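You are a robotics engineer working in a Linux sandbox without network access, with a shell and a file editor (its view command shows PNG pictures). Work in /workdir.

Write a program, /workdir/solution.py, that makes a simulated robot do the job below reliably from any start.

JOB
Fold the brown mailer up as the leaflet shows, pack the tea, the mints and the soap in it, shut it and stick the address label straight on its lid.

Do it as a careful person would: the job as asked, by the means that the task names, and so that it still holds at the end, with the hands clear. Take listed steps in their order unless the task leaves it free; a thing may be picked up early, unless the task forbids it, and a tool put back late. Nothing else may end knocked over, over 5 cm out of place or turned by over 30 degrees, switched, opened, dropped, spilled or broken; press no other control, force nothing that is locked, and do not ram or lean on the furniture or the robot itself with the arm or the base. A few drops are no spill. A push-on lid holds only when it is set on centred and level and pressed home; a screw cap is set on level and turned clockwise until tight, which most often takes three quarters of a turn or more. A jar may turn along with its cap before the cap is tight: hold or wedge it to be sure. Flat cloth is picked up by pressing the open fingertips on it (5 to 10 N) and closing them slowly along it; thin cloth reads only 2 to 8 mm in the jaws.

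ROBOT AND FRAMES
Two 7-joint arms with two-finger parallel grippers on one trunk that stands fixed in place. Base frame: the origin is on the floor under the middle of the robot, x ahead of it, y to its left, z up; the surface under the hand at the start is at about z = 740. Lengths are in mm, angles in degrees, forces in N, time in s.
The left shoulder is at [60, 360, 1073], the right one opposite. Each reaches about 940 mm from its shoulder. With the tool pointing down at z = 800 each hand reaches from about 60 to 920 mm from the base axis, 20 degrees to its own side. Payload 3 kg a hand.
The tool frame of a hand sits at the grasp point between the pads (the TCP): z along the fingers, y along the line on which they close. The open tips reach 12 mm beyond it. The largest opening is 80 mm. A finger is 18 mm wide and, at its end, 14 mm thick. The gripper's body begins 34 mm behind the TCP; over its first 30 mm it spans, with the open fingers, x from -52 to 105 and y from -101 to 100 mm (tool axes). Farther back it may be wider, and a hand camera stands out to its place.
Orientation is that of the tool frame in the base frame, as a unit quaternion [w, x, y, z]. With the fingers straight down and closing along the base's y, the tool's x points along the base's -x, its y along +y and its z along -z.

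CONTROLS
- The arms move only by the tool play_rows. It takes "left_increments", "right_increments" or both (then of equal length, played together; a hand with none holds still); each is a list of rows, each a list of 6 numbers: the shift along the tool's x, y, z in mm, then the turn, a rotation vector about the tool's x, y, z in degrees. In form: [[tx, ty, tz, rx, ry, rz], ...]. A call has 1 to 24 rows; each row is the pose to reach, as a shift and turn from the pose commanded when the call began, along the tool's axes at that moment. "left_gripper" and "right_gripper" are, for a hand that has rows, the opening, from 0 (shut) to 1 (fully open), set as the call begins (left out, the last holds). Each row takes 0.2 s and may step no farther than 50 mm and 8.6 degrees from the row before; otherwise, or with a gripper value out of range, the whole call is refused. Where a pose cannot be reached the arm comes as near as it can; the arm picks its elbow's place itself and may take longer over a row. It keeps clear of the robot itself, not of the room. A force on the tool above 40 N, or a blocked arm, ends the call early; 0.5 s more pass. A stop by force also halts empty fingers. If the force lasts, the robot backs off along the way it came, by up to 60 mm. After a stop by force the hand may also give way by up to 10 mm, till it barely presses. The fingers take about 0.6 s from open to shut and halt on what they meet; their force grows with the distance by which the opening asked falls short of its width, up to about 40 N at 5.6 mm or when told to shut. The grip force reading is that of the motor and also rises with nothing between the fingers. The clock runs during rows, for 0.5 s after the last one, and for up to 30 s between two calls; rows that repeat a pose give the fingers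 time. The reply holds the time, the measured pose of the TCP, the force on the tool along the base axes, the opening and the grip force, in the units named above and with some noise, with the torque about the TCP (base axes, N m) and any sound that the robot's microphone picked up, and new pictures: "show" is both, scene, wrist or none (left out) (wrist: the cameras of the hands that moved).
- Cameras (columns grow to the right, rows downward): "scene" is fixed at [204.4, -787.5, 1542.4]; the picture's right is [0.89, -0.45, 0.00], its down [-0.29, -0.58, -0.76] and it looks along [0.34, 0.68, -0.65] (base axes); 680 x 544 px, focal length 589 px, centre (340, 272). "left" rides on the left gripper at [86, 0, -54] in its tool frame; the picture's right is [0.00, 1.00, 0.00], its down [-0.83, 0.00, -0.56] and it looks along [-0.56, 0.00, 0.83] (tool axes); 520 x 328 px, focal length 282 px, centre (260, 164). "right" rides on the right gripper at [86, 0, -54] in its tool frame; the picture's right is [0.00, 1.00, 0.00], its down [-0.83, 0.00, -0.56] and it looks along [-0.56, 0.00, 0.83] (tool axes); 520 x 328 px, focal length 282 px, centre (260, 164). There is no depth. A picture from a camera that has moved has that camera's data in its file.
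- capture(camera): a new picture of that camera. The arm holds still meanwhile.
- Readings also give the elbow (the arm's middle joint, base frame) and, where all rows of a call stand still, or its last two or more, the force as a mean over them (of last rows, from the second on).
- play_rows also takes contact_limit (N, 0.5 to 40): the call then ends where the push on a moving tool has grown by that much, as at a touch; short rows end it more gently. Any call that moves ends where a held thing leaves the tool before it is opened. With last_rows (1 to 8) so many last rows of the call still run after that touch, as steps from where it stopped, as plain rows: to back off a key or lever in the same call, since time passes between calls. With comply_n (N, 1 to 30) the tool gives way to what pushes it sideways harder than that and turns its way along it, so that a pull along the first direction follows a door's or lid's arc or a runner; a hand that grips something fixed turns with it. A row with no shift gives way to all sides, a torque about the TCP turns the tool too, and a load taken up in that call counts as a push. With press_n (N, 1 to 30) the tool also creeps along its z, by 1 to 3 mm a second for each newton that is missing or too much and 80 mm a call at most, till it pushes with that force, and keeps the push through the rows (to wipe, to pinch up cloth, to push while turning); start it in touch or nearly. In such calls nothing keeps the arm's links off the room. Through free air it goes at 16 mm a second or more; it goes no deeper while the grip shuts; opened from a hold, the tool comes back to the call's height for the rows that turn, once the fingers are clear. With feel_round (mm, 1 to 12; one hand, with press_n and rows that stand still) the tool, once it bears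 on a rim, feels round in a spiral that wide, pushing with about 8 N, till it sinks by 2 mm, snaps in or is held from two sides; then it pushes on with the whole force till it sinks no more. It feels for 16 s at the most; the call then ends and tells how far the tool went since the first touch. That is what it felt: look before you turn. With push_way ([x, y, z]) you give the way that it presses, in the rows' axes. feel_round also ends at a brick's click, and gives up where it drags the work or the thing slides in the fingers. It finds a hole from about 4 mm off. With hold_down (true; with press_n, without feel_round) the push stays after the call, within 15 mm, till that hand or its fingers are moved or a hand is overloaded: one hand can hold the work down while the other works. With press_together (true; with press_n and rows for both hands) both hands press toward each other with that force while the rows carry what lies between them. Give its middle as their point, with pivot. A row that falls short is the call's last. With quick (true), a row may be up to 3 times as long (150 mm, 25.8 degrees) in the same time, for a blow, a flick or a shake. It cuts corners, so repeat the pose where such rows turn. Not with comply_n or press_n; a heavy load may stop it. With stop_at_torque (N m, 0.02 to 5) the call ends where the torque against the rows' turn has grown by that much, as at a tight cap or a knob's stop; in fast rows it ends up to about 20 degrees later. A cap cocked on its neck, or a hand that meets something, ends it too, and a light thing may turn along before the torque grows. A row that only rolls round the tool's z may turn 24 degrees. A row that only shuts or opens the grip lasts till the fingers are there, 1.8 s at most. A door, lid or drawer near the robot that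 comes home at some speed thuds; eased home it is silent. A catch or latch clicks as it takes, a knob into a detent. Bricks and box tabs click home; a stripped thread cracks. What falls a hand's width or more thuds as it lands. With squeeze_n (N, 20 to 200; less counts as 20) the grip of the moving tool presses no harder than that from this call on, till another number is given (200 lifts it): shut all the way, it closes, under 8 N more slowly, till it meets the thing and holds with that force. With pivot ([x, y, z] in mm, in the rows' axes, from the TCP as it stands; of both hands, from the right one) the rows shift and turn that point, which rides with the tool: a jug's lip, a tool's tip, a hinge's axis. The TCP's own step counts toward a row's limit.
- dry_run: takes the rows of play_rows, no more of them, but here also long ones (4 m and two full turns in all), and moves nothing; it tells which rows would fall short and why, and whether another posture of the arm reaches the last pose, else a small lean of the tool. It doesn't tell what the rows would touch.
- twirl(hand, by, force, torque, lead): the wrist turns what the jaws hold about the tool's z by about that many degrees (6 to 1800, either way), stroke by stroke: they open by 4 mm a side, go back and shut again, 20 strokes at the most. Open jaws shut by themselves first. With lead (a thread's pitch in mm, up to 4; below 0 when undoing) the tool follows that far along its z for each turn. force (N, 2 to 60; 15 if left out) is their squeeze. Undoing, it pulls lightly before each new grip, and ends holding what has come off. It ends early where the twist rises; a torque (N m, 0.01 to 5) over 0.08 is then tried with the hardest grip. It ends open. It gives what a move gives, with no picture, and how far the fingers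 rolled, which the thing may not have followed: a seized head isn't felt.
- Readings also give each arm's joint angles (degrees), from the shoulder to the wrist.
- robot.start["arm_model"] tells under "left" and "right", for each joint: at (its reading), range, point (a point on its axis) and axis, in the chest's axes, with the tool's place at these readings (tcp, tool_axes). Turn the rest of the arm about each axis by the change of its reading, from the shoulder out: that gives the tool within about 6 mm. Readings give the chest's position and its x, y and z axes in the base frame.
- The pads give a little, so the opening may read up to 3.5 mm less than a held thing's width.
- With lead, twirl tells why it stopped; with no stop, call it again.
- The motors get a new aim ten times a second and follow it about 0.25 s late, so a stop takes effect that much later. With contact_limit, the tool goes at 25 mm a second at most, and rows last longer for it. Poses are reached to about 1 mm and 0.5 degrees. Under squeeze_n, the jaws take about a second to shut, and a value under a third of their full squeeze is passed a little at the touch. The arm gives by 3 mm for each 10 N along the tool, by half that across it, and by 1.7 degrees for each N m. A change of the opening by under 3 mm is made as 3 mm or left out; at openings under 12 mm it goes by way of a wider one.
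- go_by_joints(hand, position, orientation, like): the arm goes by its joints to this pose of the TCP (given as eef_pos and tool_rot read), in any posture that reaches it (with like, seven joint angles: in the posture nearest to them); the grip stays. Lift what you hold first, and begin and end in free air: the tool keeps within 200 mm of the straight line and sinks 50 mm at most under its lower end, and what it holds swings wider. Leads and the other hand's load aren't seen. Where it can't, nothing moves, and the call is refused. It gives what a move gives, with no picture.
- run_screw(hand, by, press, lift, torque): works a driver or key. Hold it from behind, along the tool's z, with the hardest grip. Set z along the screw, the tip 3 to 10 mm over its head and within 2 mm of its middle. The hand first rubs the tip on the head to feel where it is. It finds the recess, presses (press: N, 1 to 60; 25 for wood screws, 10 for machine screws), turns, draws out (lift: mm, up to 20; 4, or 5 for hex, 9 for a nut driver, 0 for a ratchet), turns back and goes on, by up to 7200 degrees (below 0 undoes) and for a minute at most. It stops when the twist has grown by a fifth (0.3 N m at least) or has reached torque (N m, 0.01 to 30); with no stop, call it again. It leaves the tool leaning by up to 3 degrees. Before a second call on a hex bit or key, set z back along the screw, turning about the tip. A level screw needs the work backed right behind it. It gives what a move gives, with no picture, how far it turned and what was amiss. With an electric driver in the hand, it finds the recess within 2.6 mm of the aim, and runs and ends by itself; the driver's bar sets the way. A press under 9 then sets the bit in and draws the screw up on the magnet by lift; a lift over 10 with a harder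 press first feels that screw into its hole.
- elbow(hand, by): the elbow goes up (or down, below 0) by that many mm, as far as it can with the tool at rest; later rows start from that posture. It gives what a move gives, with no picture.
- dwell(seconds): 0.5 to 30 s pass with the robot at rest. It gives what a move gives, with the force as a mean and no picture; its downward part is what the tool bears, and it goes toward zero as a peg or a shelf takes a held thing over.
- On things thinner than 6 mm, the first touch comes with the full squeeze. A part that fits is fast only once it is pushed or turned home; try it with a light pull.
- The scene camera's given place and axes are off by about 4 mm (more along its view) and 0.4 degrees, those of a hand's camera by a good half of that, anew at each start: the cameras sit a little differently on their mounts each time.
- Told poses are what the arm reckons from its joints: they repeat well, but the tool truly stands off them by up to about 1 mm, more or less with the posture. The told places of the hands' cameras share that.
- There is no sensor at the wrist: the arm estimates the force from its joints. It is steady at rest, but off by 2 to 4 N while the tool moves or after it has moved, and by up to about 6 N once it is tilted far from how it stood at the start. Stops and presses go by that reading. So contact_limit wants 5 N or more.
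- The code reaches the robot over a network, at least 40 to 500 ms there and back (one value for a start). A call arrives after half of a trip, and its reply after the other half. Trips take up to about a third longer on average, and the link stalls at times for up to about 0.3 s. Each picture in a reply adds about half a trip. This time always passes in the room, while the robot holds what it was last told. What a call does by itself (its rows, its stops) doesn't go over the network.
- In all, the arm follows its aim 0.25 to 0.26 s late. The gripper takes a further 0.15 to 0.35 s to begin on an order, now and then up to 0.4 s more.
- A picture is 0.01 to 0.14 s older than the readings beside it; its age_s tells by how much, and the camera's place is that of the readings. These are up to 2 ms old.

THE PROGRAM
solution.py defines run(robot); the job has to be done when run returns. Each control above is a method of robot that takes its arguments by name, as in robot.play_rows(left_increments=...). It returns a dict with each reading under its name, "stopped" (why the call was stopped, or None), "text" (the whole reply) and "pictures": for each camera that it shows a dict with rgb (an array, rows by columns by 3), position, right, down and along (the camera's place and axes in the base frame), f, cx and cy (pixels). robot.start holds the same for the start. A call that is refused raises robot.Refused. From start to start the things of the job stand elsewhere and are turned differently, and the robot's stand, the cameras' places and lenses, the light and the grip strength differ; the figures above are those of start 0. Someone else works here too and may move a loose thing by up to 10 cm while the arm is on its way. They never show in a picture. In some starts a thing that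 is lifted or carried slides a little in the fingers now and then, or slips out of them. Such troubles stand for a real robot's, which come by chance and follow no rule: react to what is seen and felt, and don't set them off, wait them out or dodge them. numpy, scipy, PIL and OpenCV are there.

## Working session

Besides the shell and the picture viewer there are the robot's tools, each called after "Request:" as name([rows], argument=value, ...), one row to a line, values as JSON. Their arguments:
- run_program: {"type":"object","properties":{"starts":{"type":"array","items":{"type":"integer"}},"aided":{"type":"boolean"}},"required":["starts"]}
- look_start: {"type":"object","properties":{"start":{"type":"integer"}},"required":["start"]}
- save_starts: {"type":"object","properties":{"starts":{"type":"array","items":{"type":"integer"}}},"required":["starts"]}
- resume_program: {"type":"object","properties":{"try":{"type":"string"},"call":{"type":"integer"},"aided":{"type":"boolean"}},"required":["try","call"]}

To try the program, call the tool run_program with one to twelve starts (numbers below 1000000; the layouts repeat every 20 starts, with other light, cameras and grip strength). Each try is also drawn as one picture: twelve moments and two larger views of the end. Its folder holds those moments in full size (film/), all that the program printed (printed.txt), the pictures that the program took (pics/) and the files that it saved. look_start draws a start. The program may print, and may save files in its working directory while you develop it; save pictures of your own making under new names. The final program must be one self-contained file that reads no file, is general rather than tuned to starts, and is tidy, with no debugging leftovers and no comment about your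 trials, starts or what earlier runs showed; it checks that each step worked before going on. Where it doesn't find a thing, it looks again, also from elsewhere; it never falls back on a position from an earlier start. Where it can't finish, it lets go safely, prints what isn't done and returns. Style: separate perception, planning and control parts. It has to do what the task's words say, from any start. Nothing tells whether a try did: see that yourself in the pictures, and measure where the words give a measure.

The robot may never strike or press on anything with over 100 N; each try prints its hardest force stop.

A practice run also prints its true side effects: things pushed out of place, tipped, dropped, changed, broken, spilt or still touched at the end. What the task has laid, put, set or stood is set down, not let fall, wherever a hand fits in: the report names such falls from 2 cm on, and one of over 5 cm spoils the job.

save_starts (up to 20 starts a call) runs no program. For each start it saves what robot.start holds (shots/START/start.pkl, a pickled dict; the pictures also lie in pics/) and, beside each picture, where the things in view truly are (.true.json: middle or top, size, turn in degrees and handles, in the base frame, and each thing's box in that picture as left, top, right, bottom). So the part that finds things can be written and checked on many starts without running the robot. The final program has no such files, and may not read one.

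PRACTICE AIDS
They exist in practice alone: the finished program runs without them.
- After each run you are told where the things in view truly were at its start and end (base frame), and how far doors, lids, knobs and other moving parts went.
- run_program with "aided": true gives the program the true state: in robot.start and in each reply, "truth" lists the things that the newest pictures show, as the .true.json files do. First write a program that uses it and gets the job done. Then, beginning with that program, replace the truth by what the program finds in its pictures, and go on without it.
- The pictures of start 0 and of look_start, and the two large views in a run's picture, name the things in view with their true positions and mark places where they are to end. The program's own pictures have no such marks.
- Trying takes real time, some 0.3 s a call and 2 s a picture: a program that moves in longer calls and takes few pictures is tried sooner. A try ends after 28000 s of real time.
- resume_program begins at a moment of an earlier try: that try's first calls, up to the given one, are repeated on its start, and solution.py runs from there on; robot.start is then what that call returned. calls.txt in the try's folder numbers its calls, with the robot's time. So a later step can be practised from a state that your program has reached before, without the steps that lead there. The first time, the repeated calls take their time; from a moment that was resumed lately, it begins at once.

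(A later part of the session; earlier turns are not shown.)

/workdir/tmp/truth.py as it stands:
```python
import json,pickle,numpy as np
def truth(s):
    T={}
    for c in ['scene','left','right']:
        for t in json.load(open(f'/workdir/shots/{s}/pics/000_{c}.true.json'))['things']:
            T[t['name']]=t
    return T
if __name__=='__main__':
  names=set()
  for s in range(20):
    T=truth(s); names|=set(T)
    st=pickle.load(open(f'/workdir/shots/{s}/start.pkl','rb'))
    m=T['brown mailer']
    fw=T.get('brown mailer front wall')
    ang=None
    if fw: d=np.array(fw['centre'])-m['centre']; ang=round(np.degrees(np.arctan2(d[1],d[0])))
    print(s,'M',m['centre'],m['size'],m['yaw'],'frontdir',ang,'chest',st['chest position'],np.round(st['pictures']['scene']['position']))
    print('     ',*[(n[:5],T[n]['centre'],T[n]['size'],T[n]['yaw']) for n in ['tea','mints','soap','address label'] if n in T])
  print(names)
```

```bash
cd /workdir && cat > tmp/t2.py <<'E'
import sys; sys.path.insert(0,'tmp')
from truth import *
# parts in the blank frame
acc={}
for s in range(20):
    T=truth(s); m=T['brown mailer']; c=np.array(m['centre']); a=np.radians(m['yaw'])
    R=np.array([[np.cos(a),np.sin(a),0],[-np.sin(a),np.cos(a),0],[0,0,1]])
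    for n,t in T.items():
        if n.startswith('brown mailer ') :
            for k in ['centre','pivot','top']:
                if k in t: acc.setdefault((n,k),[]).append(R@(np.array(t[k])-c))
            if 'handles' in t: acc.setdefault((n,'handle'),[]).append(R@(np.array(t['handles'][0])-c))
            if 'axis' in t: acc.setdefault((n,'axis'),[]).append(R@(np.array(t['axis'])))
            if 'shut_open' in t: acc.setdefault((n,'so'),[]).append(np.array(t['shut_open']))
    for n in ['leaflet','label feeder']:
        if n in T: print(s,{k:v for k,v in T[n].items() if k!='box'}, T['address label'] if n!='leaflet' and 'address label' in T else '')
for k in sorted(acc): print(k,np.round(np.mean(acc[k],0),1),np.round(np.std(acc[k],0),1),len(acc[k]))
E
python3 tmp/t2.py
```

```text
1 {'name': 'label feeder', 'centre': [688.0, -226.0, 777.0], 'size': [120.0, 118.0, 75.0], 'yaw': -85.0, 'tilt': 0, 'foot_top_z': [740.0, 815.0]} {'name': 'address label', 'centre': [648.0, -230.0, 815.0], 'size': [62.0, 85.0, 0.0], 'yaw': -85.0, 'tilt': 0, 'foot_top_z': [814.0, 816.0], 'box': [176, 138, 237, 197]}
2 {'name': 'leaflet', 'centre': [787.0, -12.0, 873.0], 'size': [420.0, 193.0, 265.0], 'yaw': -89.0, 'tilt': 0, 'foot_top_z': [740.0, 1005.0]} 
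2 {'name': 'label feeder', 'centre': [468.0, -401.0, 777.0], 'size': [120.0, 118.0, 75.0], 'yaw': -99.0, 'tilt': 0, 'foot_top_z': [740.0, 815.0]} {'name': 'address label', 'centre': [428.0, -394.0, 815.0], 'size': [62.0, 85.0, 0.0], 'yaw': -99.0, 'tilt': 0, 'foot_top_z': [814.0, 816.0]}
4 {'name': 'leaflet', 'centre': [954.0, -15.0, 873.0], 'size': [420.0, 193.0, 265.0], 'yaw': -91.0, 'tilt': 0, 'foot_top_z': [740.0, 1005.0]} 
4 {'name': 'label feeder', 'centre': [502.0, -305.0, 777.0], 'size': [120.0, 118.0, 75.0], 'yaw': -110.0, 'tilt': 0, 'foot_top_z': [740.0, 815.0]} {'name': 'address label', 'centre': [464.0, -291.0, 815.0], 'size': [62.0, 85.0, 0.0], 'yaw': -110.0, 'tilt': 0, 'foot_top_z': [814.0, 816.0]}
5 {'name': 'leaflet', 'centre': [824.0, -23.0, 873.0], 'size': [420.0, 193.0, 265.0], 'yaw': -93.0, 'tilt': 0, 'foot_top_z': [740.0, 1005.0]} 
5 {'name': 'label feeder', 'centre': [596.0, -343.0, 777.0], 'size': [120.0, 118.0, 75.0], 'yaw': -93.0, 'tilt': 0, 'foot_top_z': [740.0, 815.0]} {'name': 'address label', 'centre': [556.0, -341.0, 815.0], 'size': [62.0, 85.0, 0.0], 'yaw': -93.0, 'tilt': 0, 'foot_top_z': [814.0, 816.0], 'box': [124, 0, 191, 14]}
6 {'name': 'leaflet', 'centre': [887.0, 62.0, 873.0], 'size': [420.0, 193.0, 265.0], 'yaw': -96.0, 'tilt': 0, 'foot_top_z': [740.0, 1005.0]} 
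6 {'name': 'label feeder', 'centre': [644.0, -131.0, 777.0], 'size': [120.0, 118.0, 75.0], 'yaw': -84.0, 'tilt': 0, 'foot_top_z': [740.0, 815.0]} {'name': 'address label', 'centre': [603.0, -135.0, 815.0], 'size': [62.0, 85.0, 0.0], 'yaw': -84.0, 'tilt': 0, 'foot_top_z': [814.0, 816.0], 'box': [85, 0, 181, 86]}
7 {'name': 'label feeder', 'centre': [569.0, -445.0, 777.0], 'size': [120.0, 118.0, 75.0], 'yaw': -109.0, 'tilt': 0, 'foot_top_z': [740.0, 815.0]} {'name': 'address label', 'centre': [530.0, -432.0, 815.0], 'size': [62.0, 85.0, 0.0], 'yaw': -109.0, 'tilt': 0, 'foot_top_z': [814.0, 816.0], 'box': [69, 70, 131, 153]}
8 {'name': 'leaflet', 'centre': [840.0, 119.0, 873.0], 'size': [420.0, 193.0, 265.0], 'yaw': -90.0, 'tilt': 0, 'foot_top_z': [740.0, 1005.0]} 
9 {'name': 'label feeder', 'centre': [573.0, -411.0, 777.0], 'size': [120.0, 118.0, 75.0], 'yaw': -125.0, 'tilt': 0, 'foot_top_z': [740.0, 815.0]} {'name': 'address label', 'centre': [539.0, -387.0, 815.0], 'size': [62.0, 85.0, 0.0], 'yaw': -125.0, 'tilt': 0, 'foot_top_z': [814.0, 816.0], 'box': [60, 0, 107, 24]}
10 {'name': 'leaflet', 'centre': [790.0, 157.0, 873.0], 'size': [420.0, 193.0, 265.0], 'yaw': -100.0, 'tilt': 0, 'foot_top_z': [740.0, 1005.0]} 
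12 {'name': 'leaflet', 'centre': [832.0, 61.0, 873.0], 'size': [420.0, 193.0, 265.0], 'yaw': -78.0, 'tilt': 0, 'foot_top_z': [740.0, 1005.0]} 
12 {'name': 'label feeder', 'centre': [536.0, -369.0, 777.0], 'size': [120.0, 118.0, 75.0], 'yaw': -124.0, 'tilt': 0, 'foot_top_z': [740.0, 815.0]} {'name': 'address label', 'centre': [503.0, -346.0, 815.0], 'size': [62.0, 85.0, 0.0], 'yaw': -124.0, 'tilt': 0, 'foot_top_z': [814.0, 816.0], 'box': [134, 0, 157, 13]}
13 {'name': 'leaflet', 'centre': [872.0, -90.0, 873.0], 'size': [420.0, 193.0, 265.0], 'yaw': -92.0, 'tilt': 0, 'foot_top_z': [740.0, 1005.0]} 
13 {'name': 'label feeder', 'centre': [573.0, -361.0, 777.0], 'size': [120.0, 118.0, 75.0], 'yaw': -101.0, 'tilt': 0, 'foot_top_z': [740.0, 815.0]} {'name': 'address label', 'centre': [533.0, -353.0, 815.0], 'size': [62.0, 85.0, 0.0], 'yaw': -101.0, 'tilt': 0, 'foot_top_z': [814.0, 816.0], 'box': [67, 0, 154, 54]}
14 {'name': 'leaflet', 'centre': [856.0, -84.0, 873.0], 'size': [420.0, 193.0, 265.0], 'yaw': -89.0, 'tilt': 0, 'foot_top_z': [740.0, 1005.0]} 
14 {'name': 'label feeder', 'centre': [614.0, -374.0, 777.0], 'size': [120.0, 118.0, 75.0], 'yaw': -80.0, 'tilt': 0, 'foot_top_z': [740.0, 815.0]} {'name': 'address label', 'centre': [574.0, -381.0, 815.0], 'size': [62.0, 85.0, 0.0], 'yaw': -80.0, 'tilt': 0, 'foot_top_z': [814.0, 816.0], 'box': [0, 50, 56, 146]}
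18 {'name': 'label feeder', 'centre': [692.0, -259.0, 777.0], 'size': [120.0, 118.0, 75.0], 'yaw': -81.0, 'tilt': 0, 'foot_top_z': [740.0, 815.0]} {'name': 'address label', 'centre': [652.0, -265.0, 815.0], 'size': [62.0, 85.0, 0.0], 'yaw': -81.0, 'tilt': 0, 'foot_top_z': [814.0, 816.0], 'box': [0, 117, 18, 145]}
19 {'name': 'label feeder', 'centre': [540.0, -411.0, 777.0], 'size': [120.0, 118.0, 75.0], 'yaw': -92.0, 'tilt': 0, 'foot_top_z': [740.0, 815.0]} {'name': 'address label', 'centre': [499.0, -409.0, 815.0], 'size': [62.0, 85.0, 0.0], 'yaw': -92.0, 'tilt': 0, 'foot_top_z': [814.0, 816.0]}
('brown mailer back wall', 'axis') [ 1. -0.  0.] [0. 0. 0.] 13
('brown mailer back wall', 'centre') [ 0.2 94.3  0. ] [0.7 0.4 0. ] 13
('brown mailer back wall', 'pivot') [ 0.1 61.5  0. ] [0.6 0.3 0. ] 13
('brown mailer back wall', 'so') [90.  0.] [0. 0.] 13
('brown mailer front wall', 'axis') [-1.  0.  0.] [0. 0. 0.] 9
('brown mailer front wall', 'centre') [ -0.2 -93.9   0. ] [0.6 0.2 0. ] 9
('brown mailer front wall', 'pivot') [ -0.3 -61.5   0. ] [0.4 0.3 0. ] 9
('brown mailer front wall', 'so') [90.  0.] [0. 0.] 9
('brown mailer inside', 'top') [-0.1  4.   2. ] [0.4 0.3 0. ] 20
('brown mailer left back ear', 'axis') [0. 1. 0.] [0. 0. 0.] 11
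('brown mailer left back ear', 'centre') [-127.2   92.8    0. ] [0.7 0.9 0. ] 11
('brown mailer left back ear', 'handle') [-149.3   89.     0. ] [0.7 0.8 0. ] 11
('brown mailer left back ear', 'pivot') [-99.5  94.9   0. ] [0.7 0.6 0. ] 11
('brown mailer left back ear', 'so') [90.  0.] [0. 0.] 11
('brown mailer left front ear', 'axis') [-0.  1.  0.] [0. 0. 0.] 8
('brown mailer left front ear', 'centre') [-127.3  -92.8    0. ] [0.5 0.7 0. ] 8
('brown mailer left front ear', 'handle') [-149.4  -89.     0. ] [0.5 0.6 0. ] 8
('brown mailer left front ear', 'pivot') [-100.   -94.9    0. ] [0.5 0.3 0. ] 8
('brown mailer left front ear', 'so') [90.  0.] [0. 0.] 8
('brown mailer left inner wall', 'axis') [0. 1. 0.] [0. 0. 0.] 11
('brown mailer left inner wall', 'centre') [-207.2    0.3    0. ] [0.5 0.8 0. ] 11
('brown mailer left inner wall', 'handle') [-231.4    0.3    0. ] [0.5 0.9 0. ] 11
('brown mailer left inner wall', 'pivot') [-175.1    0.3    0. ] [0.3 0.8 0. ] 11
('brown mailer left inner wall', 'so') [90.  0.] [0. 0.] 11
('brown mailer left lid wing', 'axis') [0. 1. 0.] [0. 0. 0.] 12
('brown mailer left lid wing', 'centre') [-115.9  187.3    0. ] [1.1 0.6 0. ] 12
('brown mailer left lid wing', 'handle') [-139.7  200.1    0. ] [1.1 0.8 0. ] 12
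('brown mailer left lid wing', 'pivot') [-91.6 184.9   0. ] [1.1 0.5 0. ] 12
('brown mailer left lid wing', 'so') [90.  0.] [0. 0.] 12
('brown mailer left outer wall', 'axis') [0. 1. 0.] [0. 0. 0.] 7
('brown mailer left outer wall', 'centre') [-1.361e+02 -1.000e-01  0.000e+00] [0.2 0.9 0. ] 7
('brown mailer left outer wall', 'pivot') [-1.034e+02  1.000e-01  0.000e+00] [0.4 0.8 0. ] 7
('brown mailer left outer wall', 'so') [90.  0.] [0. 0.] 7
('brown mailer left wall top', 'axis') [0. 1. 0.] [0. 0. 0.] 8
('brown mailer left wall top', 'centre') [-172.   -0.    0.] [0.3 0.8 0. ] 8
('brown mailer left wall top', 'pivot') [-168.4    0.3    0. ] [0.3 0.5 0. ] 8
('brown mailer left wall top', 'so') [90.  0.] [0. 0.] 8
('brown mailer lid', 'axis') [ 1. -0.  0.] [0. 0. 0.] 14
('brown mailer lid', 'centre') [  0.4 186.2   0. ] [1.1 0.4 0. ] 14
('brown mailer lid', 'pivot') [  0.2 126.6   0. ] [0.9 0.4 0. ] 14
('brown mailer lid', 'so') [90.  0.] [0. 0.] 14
('brown mailer right back ear', 'axis') [-0. -1.  0.] [0. 0. 0.] 18
('brown mailer right back ear', 'centre') [127.6  92.5   0. ] [0.7 0.6 0. ] 18
('brown mailer right back ear', 'handle') [149.5  88.5   0. ] [0.6 0.8 0. ] 18
('brown mailer right back ear', 'pivot') [99.9 94.5  0. ] [0.6 0.4 0. ] 18
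('brown mailer right back ear', 'so') [90.  0.] [0. 0.] 18
('brown mailer right front ear', 'axis') [-0. -1.  0.] [0. 0. 0.] 8
('brown mailer right front ear', 'centre') [127.2 -92.9   0. ] [0.8 0.7 0. ] 8
('brown mailer right front ear', 'handle') [149.2 -88.8   0. ] [0.7 0.7 0. ] 8
('brown mailer right front ear', 'pivot') [ 99.8 -94.9   0. ] [0.7 0.6 0. ] 8
('brown mailer right front ear', 'so') [90.  0.] [0. 0.] 8
('brown mailer right inner wall', 'axis') [-0. -1.  0.] [0. 0. 0.] 10
('brown mailer right inner wall', 'centre') [207.   -0.3   0. ] [0.2 0.9 0. ] 10
('brown mailer right inner wall', 'handle') [231.2  -0.4   0. ] [0.3 1.1 0. ] 10
('brown mailer right inner wall', 'pivot') [175.   -0.2   0. ] [0.5 0.8 0. ] 10
('brown mailer right inner wall', 'so') [90.  0.] [0. 0.] 10
('brown mailer right lid wing', 'axis') [-0. -1.  0.] [0. 0. 0.] 16
('brown mailer right lid wing', 'centre') [116.4 187.2   0. ] [1.  0.6 0. ] 16
('brown mailer right lid wing', 'handle') [140.3 199.7   0. ] [1.  0.6 0. ] 16
('brown mailer right lid wing', 'pivot') [ 92.2 184.6   0. ] [1.  0.6 0. ] 16
('brown mailer right lid wing', 'so') [90.  0.] [0. 0.] 16
('brown mailer right outer wall', 'axis') [-0. -1.  0.] [0. 0. 0.] 11
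('brown mailer right outer wall', 'centre') [ 1.359e+02 -1.000e-01  0.000e+00] [0.4 0.5 0. ] 11
('brown mailer right outer wall', 'pivot') [103.2  -0.2   0. ] [0.3 0.5 0. ] 11
('brown mailer right outer wall', 'so') [90.  0.] [0. 0.] 11
('brown mailer right wall top', 'axis') [-0. -1.  0.] [0. 0. 0.] 11
('brown mailer right wall top', 'centre') [ 1.717e+02 -1.000e-01  0.000e+00] [0.5 0.7 0. ] 11
('brown mailer right wall top', 'pivot') [ 1.682e+02 -1.000e-01  0.000e+00] [0.4 0.9 0. ] 11
('brown mailer right wall top', 'so') [90.  0.] [0. 0.] 11
('brown mailer tuck flap', 'axis') [ 1. -0.  0.] [0. 0. 0.] 13
('brown mailer tuck flap', 'centre') [  0.4 275.2   0. ] [1.4 0.3 0. ] 13
('brown mailer tuck flap', 'handle') [  0.4 296.1   0. ] [1.5 0.3 0. ] 13
('brown mailer tuck flap', 'pivot') [  0.3 246.1   0. ] [1.3 0.4 0. ] 13
('brown mailer tuck flap', 'so') [90.  0.] [0. 0.] 13
```

```bash
cd /workdir && cat > tmp/lib0.py <<'E'
import numpy as np, math
from scipy.spatial.transform import Rotation as Rot, Slerp
def q2R(q): return Rot.from_quat([q[1],q[2],q[3],q[0]]).as_matrix()
def R2q(R):
    x,y,z,w=Rot.from_matrix(R).as_quat(); return [float(w),float(x),float(y),float(z)]
def unit(v): v=np.asarray(v,float); return v/np.linalg.norm(v)
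def frame(z,x):
    z=unit(z); x=np.asarray(x,float); x=unit(x-z*(x@z)); return np.column_stack([x,np.cross(z,x),z])
DOWN=np.array([[-1,0,0],[0,1,0],[0,0,-1.]])
def Rz(d): return Rot.from_euler('z',d,degrees=True).as_matrix()
class Bot:
    def __init__(s,robot):
        s.r=robot; s.last=robot.start
        s.cmd={h:(np.array(robot.start[h+'_eef_pos'],float),q2R(robot.start[h+'_tool_rot'])) for h in('left','right')}
    def move(s,h,p,R=None,step=45,astep=8,grip=None,**kw):
        p0,R0=s.cmd[h]; R=R0 if R is None else R; p=np.array(p,float)
        rv=Rot.from_matrix(R0.T@R).as_rotvec()
        n=max(1,math.ceil(np.linalg.norm(p-p0)/step),math.ceil(np.degrees(np.linalg.norm(rv))/astep))
        P=[(p0+(p-p0)*i/n,R0@Rot.from_rotvec(rv*i/n).as_matrix()) for i in range(1,n+1)]
        while P:
            c,P=P[:24],P[24:]; p0,R0=s.cmd[h]
            rows=[list(R0.T@(a-p0))+list(Rot.from_matrix(R0.T@B).as_rotvec(degrees=True)) for a,B in c]
            a={h+'_increments':[[float(v) for v in r] for r in rows]}
            if grip is not None: a[h+'_gripper']=grip
            s.last=s.r.play_rows(**a,**kw); s.cmd[h]=c[-1]
            if s.last['stopped']: print('STOP',s.last['stopped']); break
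        return s.last
E
cat tmp/lib0.py > solution.py; cat >> solution.py <<'E'
import pickle
def run(robot):
    b=Bot(robot)
    print([m for m in dir(robot) if not m.startswith('_')])
    # start 11: mailer (407,16)
    r=b.move('right',[450,-400,1050]); print(r['text'])
    # leaflet
    for i,(p,tilt) in enumerate([([650,120,1010],25),([650,0,1010],25),([640,130,930],25),([640,0,930],25),([560,60,1000],25)]):
        R=Rot.from_euler('y',-tilt,degrees=True).as_matrix()@DOWN
        b.move('left',p,R); r=robot.capture(camera='left')
    print(r.keys()); print(r['text'])
    R=Rot.from_euler('y',30,degrees=True).as_matrix()@DOWN
    for p in ([480,16,1050],[400,16,900],[400,130,830],[560,100,860]):
        r=b.move('left',p,R); print(r['left_eef_pos'],r['left_joint angles']); robot.capture(camera='left')
    b.move('left',[450,400,1050],DOWN)
    b.move('right',[450,-290,900],DOWN); robot.capture(camera='right')
    b.move('right',[400,-260,860],Rz(-30)@Rot.from_euler('y',-30,degrees=True).as_matrix()@DOWN); robot.capture(camera='right')
    robot.capture(camera='scene')
E
```

```text
(no output)
```

Request:
run_program(starts=[11], aided=true)

```text
start 11: the program ran to its end; ended at 34 s after 25 calls; force stops 0; side effects: none; picture: runs/002_start11/film.png
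truly, at the start (base frame, mm): brown mailer middle [407.0, 16.0, 741.0], turned -90.0 degrees; tea middle [563.0, 431.0, 750.0], turned -11.0 degrees; brown mailer inside top [411.0, 16.0, 743.0], turned -90.0 degrees; mints middle [336.0, 398.0, 749.0], turned 92.0 degrees; soap middle [454.0, 432.0, 750.0], turned 101.0 degrees; address label middle [492.0, -289.0, 815.0], turned -120.0 degrees; brown mailer right outer wall middle [406.0, -120.0, 741.0], turned to 0.0 degrees (shut 90.0, open 0.0); brown mailer right wall top middle [406.0, -155.0, 741.0], turned to 0.0 degrees (shut 90.0, open 0.0); brown mailer right back ear middle [499.0, -112.0, 741.0], turned to 0.0 degrees (shut 90.0, open 0.0); brown mailer right front ear middle [313.0, -110.0, 741.0], turned to -0.0 degrees (shut 90.0, open 0.0); brown mailer back wall middle [501.0, 16.0, 741.0], turned to -0.0 degrees (shut 90.0, open 0.0); brown mailer front wall middle [313.0, 17.0, 741.0], turned to 0.0 degrees (shut 90.0, open 0.0); brown mailer right inner wall middle [405.0, -191.0, 741.0], turned to 0.0 degrees (shut 90.0, open 0.0); brown mailer left inner wall middle [409.0, 224.0, 741.0], turned to 0.0 degrees (shut 90.0, open 0.0); brown mailer right lid wing middle [593.0, -101.0, 741.0], turned to 0.0 degrees (shut 90.0, open 0.0); brown mailer left wall top middle [408.0, 188.0, 741.0], turned to 0.0 degrees (shut 90.0, open 0.0)
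truly, at the end (base frame, mm): brown mailer middle [407.0, 16.0, 741.0], turned -90.0 degrees; tea middle [563.0, 431.0, 750.0], turned -11.0 degrees; brown mailer inside top [411.0, 16.0, 743.0], turned -90.0 degrees; mints middle [336.0, 398.0, 749.0], turned 92.0 degrees; soap middle [454.0, 432.0, 750.0], turned 101.0 degrees; address label middle [492.0, -289.0, 815.0], turned -120.0 degrees; brown mailer right inner wall middle [405.0, -191.0, 741.0], turned to 0.0 degrees (shut 90.0, open 0.0); brown mailer right wall top middle [406.0, -155.0, 741.0], turned to 0.0 degrees (shut 90.0, open 0.0); label feeder middle [527.0, -310.0, 777.0], turned -120.0 degrees; brown mailer right outer wall middle [406.0, -120.0, 741.0], turned to 0.0 degrees (shut 90.0, open 0.0); brown mailer right front ear middle [313.0, -110.0, 741.0], turned to -0.0 degrees (shut 90.0, open 0.0); brown mailer right back ear middle [499.0, -112.0, 741.0], turned to 0.0 degrees (shut 90.0, open 0.0); brown mailer right lid wing middle [593.0, -101.0, 741.0], turned to 0.0 degrees (shut 90.0, open 0.0); brown mailer front wall middle [313.0, 17.0, 741.0], turned to 0.0 degrees (shut 90.0, open 0.0); brown mailer back wall middle [501.0, 16.0, 741.0], turned to -0.0 degrees (shut 90.0, open 0.0); brown mailer lid middle [593.0, 15.0, 741.0], turned to -0.0 degrees (shut 90.0, open 0.0)
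truly, parts that move: brown mailer right outer wall turns from 90 (shut) to 0 (open) degrees: 0 at the start, 0 to 0 on the way, 0 at the end; brown mailer right wall top turns from 90 (shut) to 0 (open) degrees: 0 at the start, 0 to 0 on the way, 0 at the end; brown mailer right back ear turns from 90 (shut) to 0 (open) degrees: 0 at the start, 0 to 0 on the way, 0 at the end; brown mailer right front ear turns from 90 (shut) to 0 (open) degrees: -0 at the start, -0 to -0 on the way, -0 at the end; brown mailer back wall turns from 90 (shut) to 0 (open) degrees: -0 at the start, -0 to -0 on the way, -0 at the end; brown mailer front wall turns from 90 (shut) to 0 (open) degrees: 0 at the start, 0 to 0 on the way, 0 at the end; brown mailer right inner wall turns from 90 (shut) to 0 (open) degrees: 0 at the start, 0 to 0 on the way, 0 at the end; brown mailer left inner wall turns from 90 (shut) to 0 (open) degrees: 0 at the start, 0 to 0 on the way, 0 at the end
['Refused', 'start']
time: 2.3
left_eef_pos: [487.0, 359.3, 1079.6]
left_tool_rot: [-0.001, 0.0, 1.0, 0.0]
left_wrist_force: [0.0, -0.9, -0.3]
left_torque: [0.1, 0.0, -0.16]
left_grip_width: 80.0
left_grip_force: 0.0
left_joint angles: [-0.3, -21.3, 0.4, 139.8, 0.1, 61.6, 0.0]
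left_elbow: [21.8, 358.9, 1396.9]
right_eef_pos: [450.1, -400.3, 1050.2]
right_tool_rot: [0.0, -0.001, 1.0, 0.002]
right_wrist_force: [1.1, 2.4, 1.6]
right_torque: [-0.21, 0.13, 0.02]
right_grip_width: 80.0
right_grip_force: 0.1
right_joint angles: [15.8, -27.8, -20.8, 148.2, -10.9, 58.5, 2.9]
right_elbow: [-7.9, -409.9, 1388.9]
right joints allow a turn about the tool's z of: [170.0, -250.0]
chest position: [0.1, 0.3, 1073.2]
chest axes: [[1.0, -0.0001, -0.0001], [0.0001, 1.0, -0.0002], [0.0001, 0.0002, 1.0]]
dict_keys(['stopped', 'text', 'taken', 'truth', 'pictures'])
taken
[479.3, 15.3, 1050.3] [18.2, 16.2, 17.0, 99.6, 12.2, 89.9, 32.7]
[400.0, 16.5, 900.0] [20.9, 17.2, 18.7, 122.7, 14.5, 65.4, 30.8]
[399.7, 130.3, 829.5] [14.8, 17.3, 13.9, 135.4, 12.2, 55.0, 19.4]
[560.3, 99.8, 859.8] [14.6, 34.9, 10.5, 99.5, 6.2, 73.9, 21.4]
```

```bash
cd /workdir && ls -R runs/002_start11 | head -70; cat runs/002_start11/calls.txt; cat > tmp/mont.py <<'E'
import sys
from PIL import Image, ImageDraw
def mont(files,out,cols=2,scale=1.0,label=True):
    ims=[Image.open(f).convert('RGB') for f in files]
    ims=[i.resize((int(i.width*scale),int(i.height*scale)),Image.LANCZOS) for i in ims]
    w=max(i.width for i in ims);h=max(i.height for i in ims)
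    W=Image.new('RGB',(w*cols,h*((len(ims)+cols-1)//cols)))
    for k,i in enumerate(ims):
        if label: ImageDraw.Draw(i).text((3,3),files[k].split('/')[-1],fill=(255,255,0))
        W.paste(i,((k%cols)*w,(k//cols)*h))
    W.save(out)
if __name__=='__main__':
    mont(sys.argv[4:],sys.argv[1],int(sys.argv[2]),float(sys.argv[3]))
E
```

```text
runs/002_start11:
calls.txt
film
film.png
pics
printed.txt
solution.py

runs/002_start11/film:
00_0s.png
01_7s.png
02_7s.png
03_13s.png
04_18s.png
05_18s.png
06_25s.png
07_25s.png
08_32s.png
09_33s.png
10_33s.png
11_34s.png

runs/002_start11/pics:
000_left.json
000_left.png
000_right.json
000_right.png
000_scene.json
000_scene.png
003_left.json
003_left.png
006_left.json
006_left.png
008_left.json
008_left.png
010_left.json
010_left.png
013_left.json
013_left.png
015_left.json
015_left.png
018_left.json
018_left.png
020_left.json
020_left.png
022_left.json
022_left.png
026_right.json
026_right.png
029_right.json
029_right.png
030_scene.json
030_scene.png
1 2.3 s play_rows
2 4.6 s play_rows
3 4.9 s capture
4 6.6 s play_rows
5 6.9 s capture
6 8.7 s play_rows
7 9.1 s capture
8 10.7 s play_rows
9 11.1 s capture
10 12.9 s play_rows
11 13.2 s capture
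12 15.8 s play_rows
13 16.2 s capture
14 18.0 s play_rows
15 18.3 s capture
16 20.0 s play_rows
17 20.3 s capture
18 22.1 s play_rows
19 22.5 s capture
20 25.3 s play_rows
21 27.2 s play_rows
22 27.5 s capture
23 32.4 s play_rows
24 32.8 s capture
25 33.3 s capture
```

View /workdir/runs/002_start11/film.png

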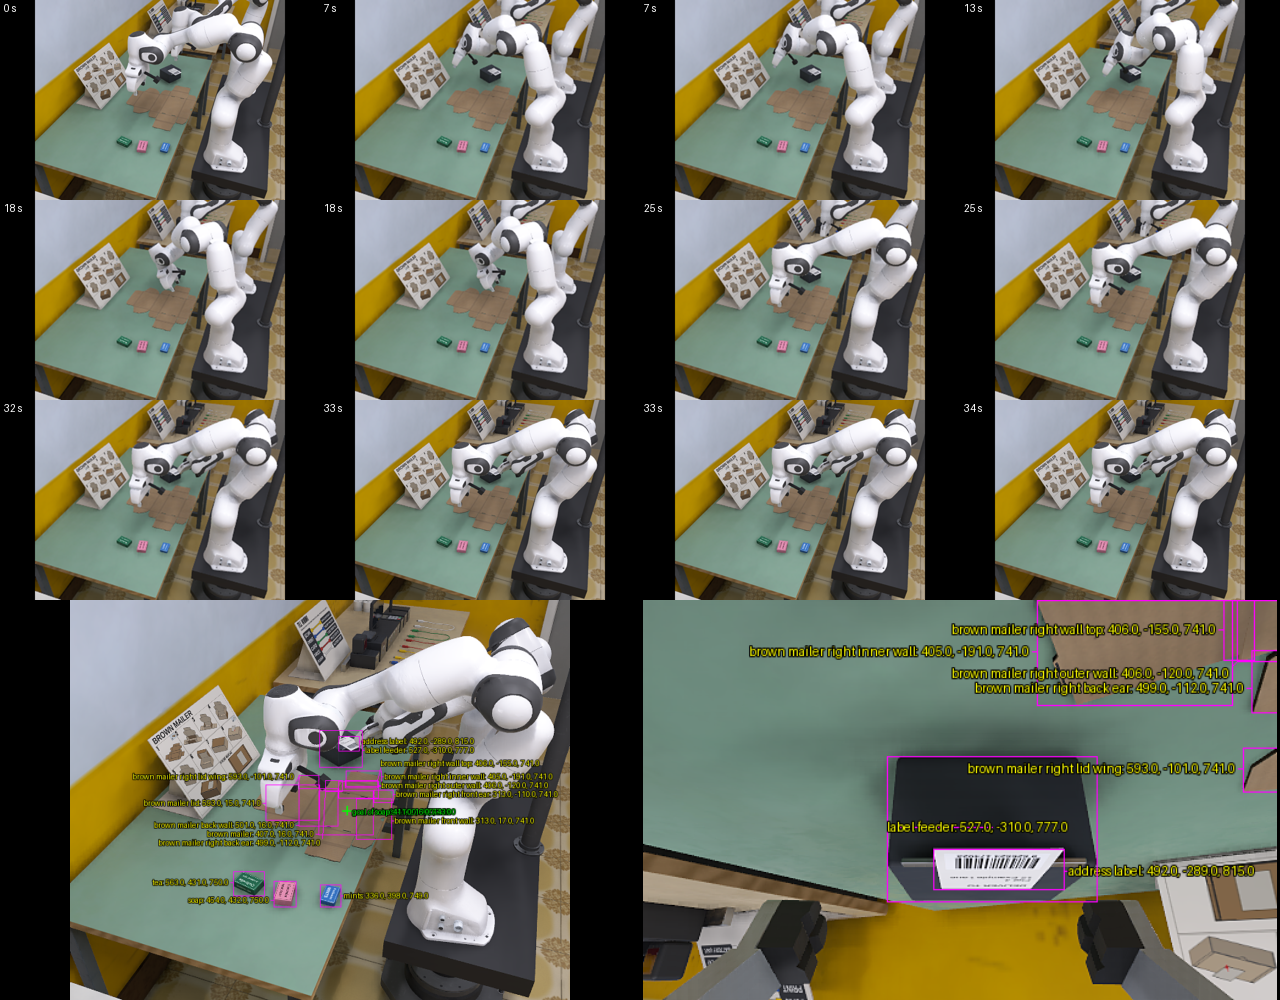

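```bash
cd /workdir && python3 - <<'E'
from PIL import Image
import glob
fs=sorted(glob.glob('runs/002_start11/pics/0[0-2]*.png'))[3:]
ims=[Image.open(f).rotate(180) for f in fs]
W=Image.new('RGB',(520*3,328*4))
for k,i in enumerate(ims): W.paste(i,((k%3)*520,(k//3)*328))
W.save('tmp/a.png')
E
```

```text
(no output)
```

View /workdir/tmp/a.png

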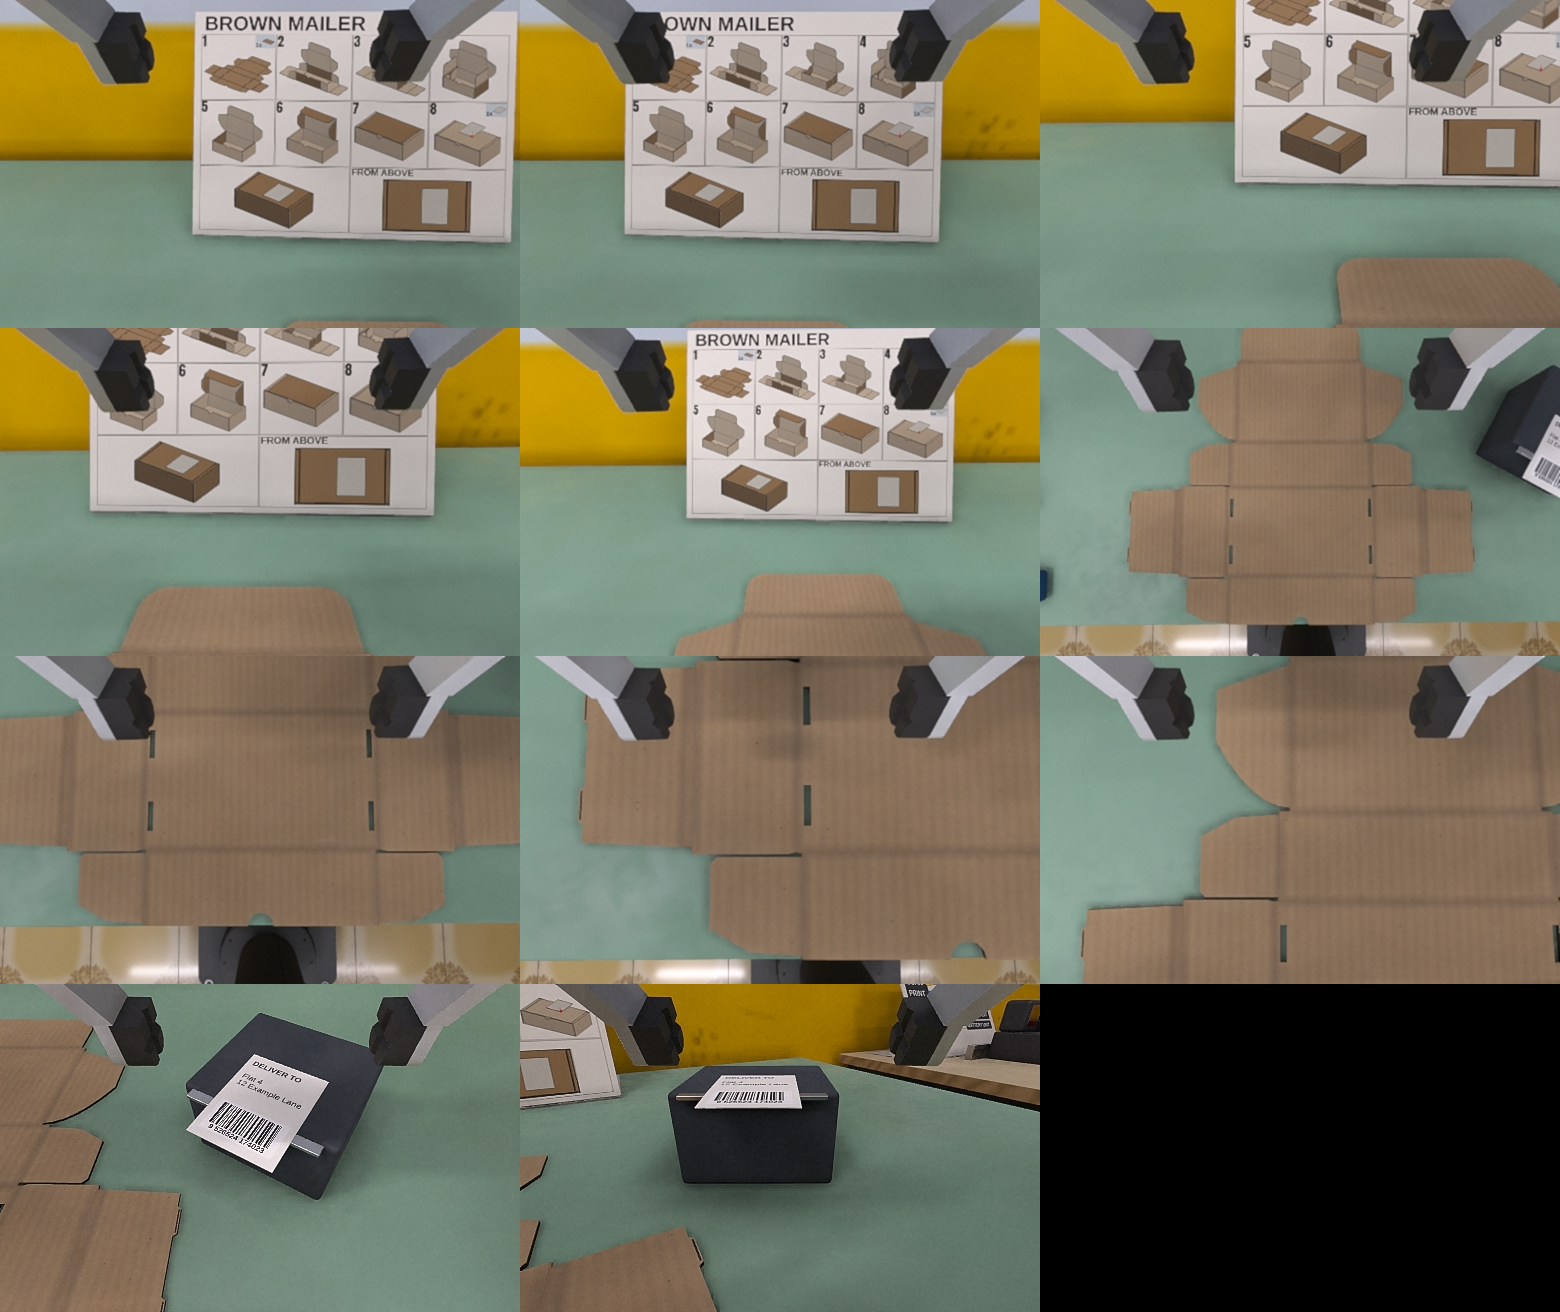

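```bash
cd /workdir && cat tmp/lib0.py > solution.py; cat >> solution.py <<'E'
def run(robot):
    b=Bot(robot)
    r=b.move('right',[450,-450,1050])
    T={t['name']:t for t in robot.start['truth']['things']} if isinstance(robot.start['truth'],dict) else {t['name']:t for t in robot.start['truth']}
    L=T['leaflet']; print(L)
    c=np.array(L['centre']); yaw=L['yaw']+90
    # camera straight at the sheet (leans ~ 28 deg)
    R=Rz(yaw)@Rot.from_euler('y',-26,degrees=True).as_matrix()@DOWN
    along=R@[-0.56,0,0.83]
    up=Rz(yaw)@np.array([0.5,0,0.866]); right=Rz(yaw)@np.array([0,-1,0.])
    sheet=c+Rz(yaw)@np.array([-25,0,0])
    for (u,v) in [(-105,75),(105,75),(105,-5),(-105,-5),(-105,-70),(105,-70)]:
        cam=sheet+u*right+v*up-along*170
        p=cam-R@[86,0,-54]
        r=b.move('left',p,R,grip=1.0); print(p,r['left_eef_pos']); robot.capture(camera='left')
E
```

```text
(no output)
```

Request:
run_program(starts=[2], aided=true)

```text
start 2: the program ran to its end; ended at 13 s after 13 calls; force stops 0; side effects: none; picture: runs/003_start2/film.png
truly, at the start (base frame, mm): brown mailer middle [358.0, -54.0, 741.0], turned -98.0 degrees; tea middle [476.0, 350.0, 750.0], turned 134.0 degrees; brown mailer inside top [362.0, -54.0, 743.0], turned -98.0 degrees; mints middle [364.0, 424.0, 749.0], turned -14.0 degrees; soap middle [320.0, 245.0, 750.0], turned -113.0 degrees; address label middle [428.0, -394.0, 815.0], turned -99.0 degrees; brown mailer tuck flap middle [631.0, -91.0, 741.0], turned to -0.0 degrees (shut 90.0, open 0.0); brown mailer right lid wing middle [528.0, -194.0, 741.0], turned to 0.0 degrees (shut 90.0, open 0.0); leaflet middle [787.0, -12.0, 873.0], turned -89.0 degrees; brown mailer lid middle [543.0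, -79.0, 741.0], turned to -0.0 degrees (shut 90.0, open 0.0); brown mailer right back ear middle [432.0, -193.0, 741.0], turned to 0.0 degrees (shut 90.0, open 0.0); brown mailer back wall middle [451.0, -67.0, 741.0], turned to -0.0 degrees (shut 90.0, open 0.0); label feeder middle [468.0, -401.0, 777.0], turned -99.0 degrees; brown mailer left lid wing middle [559.0, 36.0, 741.0], turned to 0.0 degrees (shut 90.0, open 0.0); brown mailer right outer wall middle [339.0, -188.0, 741.0], turned to 0.0 degrees (shut 90.0, open 0.0); brown mailer left back ear middle [467.0, 60.0, 741.0], turned to 0.0 degrees (shut 90.0, open 0.0)
truly, at the end (base frame, mm): brown mailer middle [358.0, -54.0, 741.0], turned -98.0 degrees; tea middle [476.0, 350.0, 750.0], turned 134.0 degrees; brown mailer inside top [362.0, -54.0, 743.0], turned -98.0 degrees; mints middle [364.0, 424.0, 749.0], turned -14.0 degrees; soap middle [320.0, 245.0, 750.0], turned -113.0 degrees; address label middle [428.0, -394.0, 815.0], turned -99.0 degrees; brown mailer tuck flap middle [631.0, -91.0, 741.0], turned to -0.0 degrees (shut 90.0, open 0.0); leaflet middle [787.0, -12.0, 873.0], turned -89.0 degrees; brown mailer lid middle [543.0, -79.0, 741.0], turned to -0.0 degrees (shut 90.0, open 0.0); brown mailer right lid wing middle [528.0, -194.0, 741.0], turned to 0.0 degrees (shut 90.0, open 0.0); brown mailer left lid wing middle [559.0, 36.0, 741.0], turned to 0.0 degrees (shut 90.0, open 0.0); label feeder middle [468.0, -401.0, 777.0], turned -99.0 degrees; brown mailer back wall middle [451.0, -67.0, 741.0], turned to -0.0 degrees (shut 90.0, open 0.0); brown mailer right back ear middle [432.0, -193.0, 741.0], turned to 0.0 degrees (shut 90.0, open 0.0); brown mailer left back ear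 middle [467.0, 60.0, 741.0], turned to 0.0 degrees (shut 90.0, open 0.0); brown mailer right outer wall middle [339.0, -188.0, 741.0], turned to 0.0 degrees (shut 90.0, open 0.0)
truly, parts that move: brown mailer tuck flap turns from 90 (shut) to 0 (open) degrees: -0 at the start, -0 to -0 on the way, -0 at the end; brown mailer right lid wing turns from 90 (shut) to 0 (open) degrees: 0 at the start, 0 to 0 on the way, 0 at the end; brown mailer lid turns from 90 (shut) to 0 (open) degrees: -0 at the start, -0 to -0 on the way, -0 at the end; brown mailer right back ear turns from 90 (shut) to 0 (open) degrees: 0 at the start, 0 to 0 on the way, 0 at the end; brown mailer back wall turns from 90 (shut) to 0 (open) degrees: -0 at the start, -0 to -0 on the way, -0 at the end; brown mailer left lid wing turns from 90 (shut) to 0 (open) degrees: 0 at the start, 0 to 0 on the way, 0 at the end; brown mailer right outer wall turns from 90 (shut) to 0 (open) degrees: 0 at the start, 0 to 0 on the way, 0 at the end; brown mailer left back ear turns from 90 (shut) to 0 (open) degrees: 0 at the start, 0 to 0 on the way, 0 at the end
{'name': 'leaflet', 'centre': [787.0, -12.0, 873.0], 'size': [420.0, 193.0, 265.0], 'yaw': -89.0, 'tilt': 0, 'foot_top_z': [740.0, 1005.0]}
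[ 751.22163612   92.39148078 1012.20194688] [751.2, 92.6, 1012.3]
[ 754.88664147 -117.5765352  1012.20194688] [754.6, -117.1, 1012.7]
[ 714.89273367 -118.27463146  942.92194688] [715.4, -118.1, 943.3]
[711.22772831  91.69338452 942.92194688] [711.1, 91.5, 942.8]
[678.73267822  91.12618131 886.63194688] [679.2, 90.9, 886.8]
[ 682.39768357 -118.84183467  886.63194688] [682.6, -118.4, 886.2]
```

```bash
cd /workdir && python3 - <<'E'
from PIL import Image
import glob
fs=sorted(glob.glob('runs/003_start2/pics/0[0-2]*.png'))[3:]
ims=[Image.open(f).rotate(180).resize((936,590),Image.LANCZOS) for f in fs]
W=Image.new('RGB',(936*2,590*3))
for k,i in zip([0,1,3,2,4,5],ims): W.paste(i,((k%2)*936,(k//2)*590))
W.save('tmp/a.png')
E
```

```text
(no output)
```

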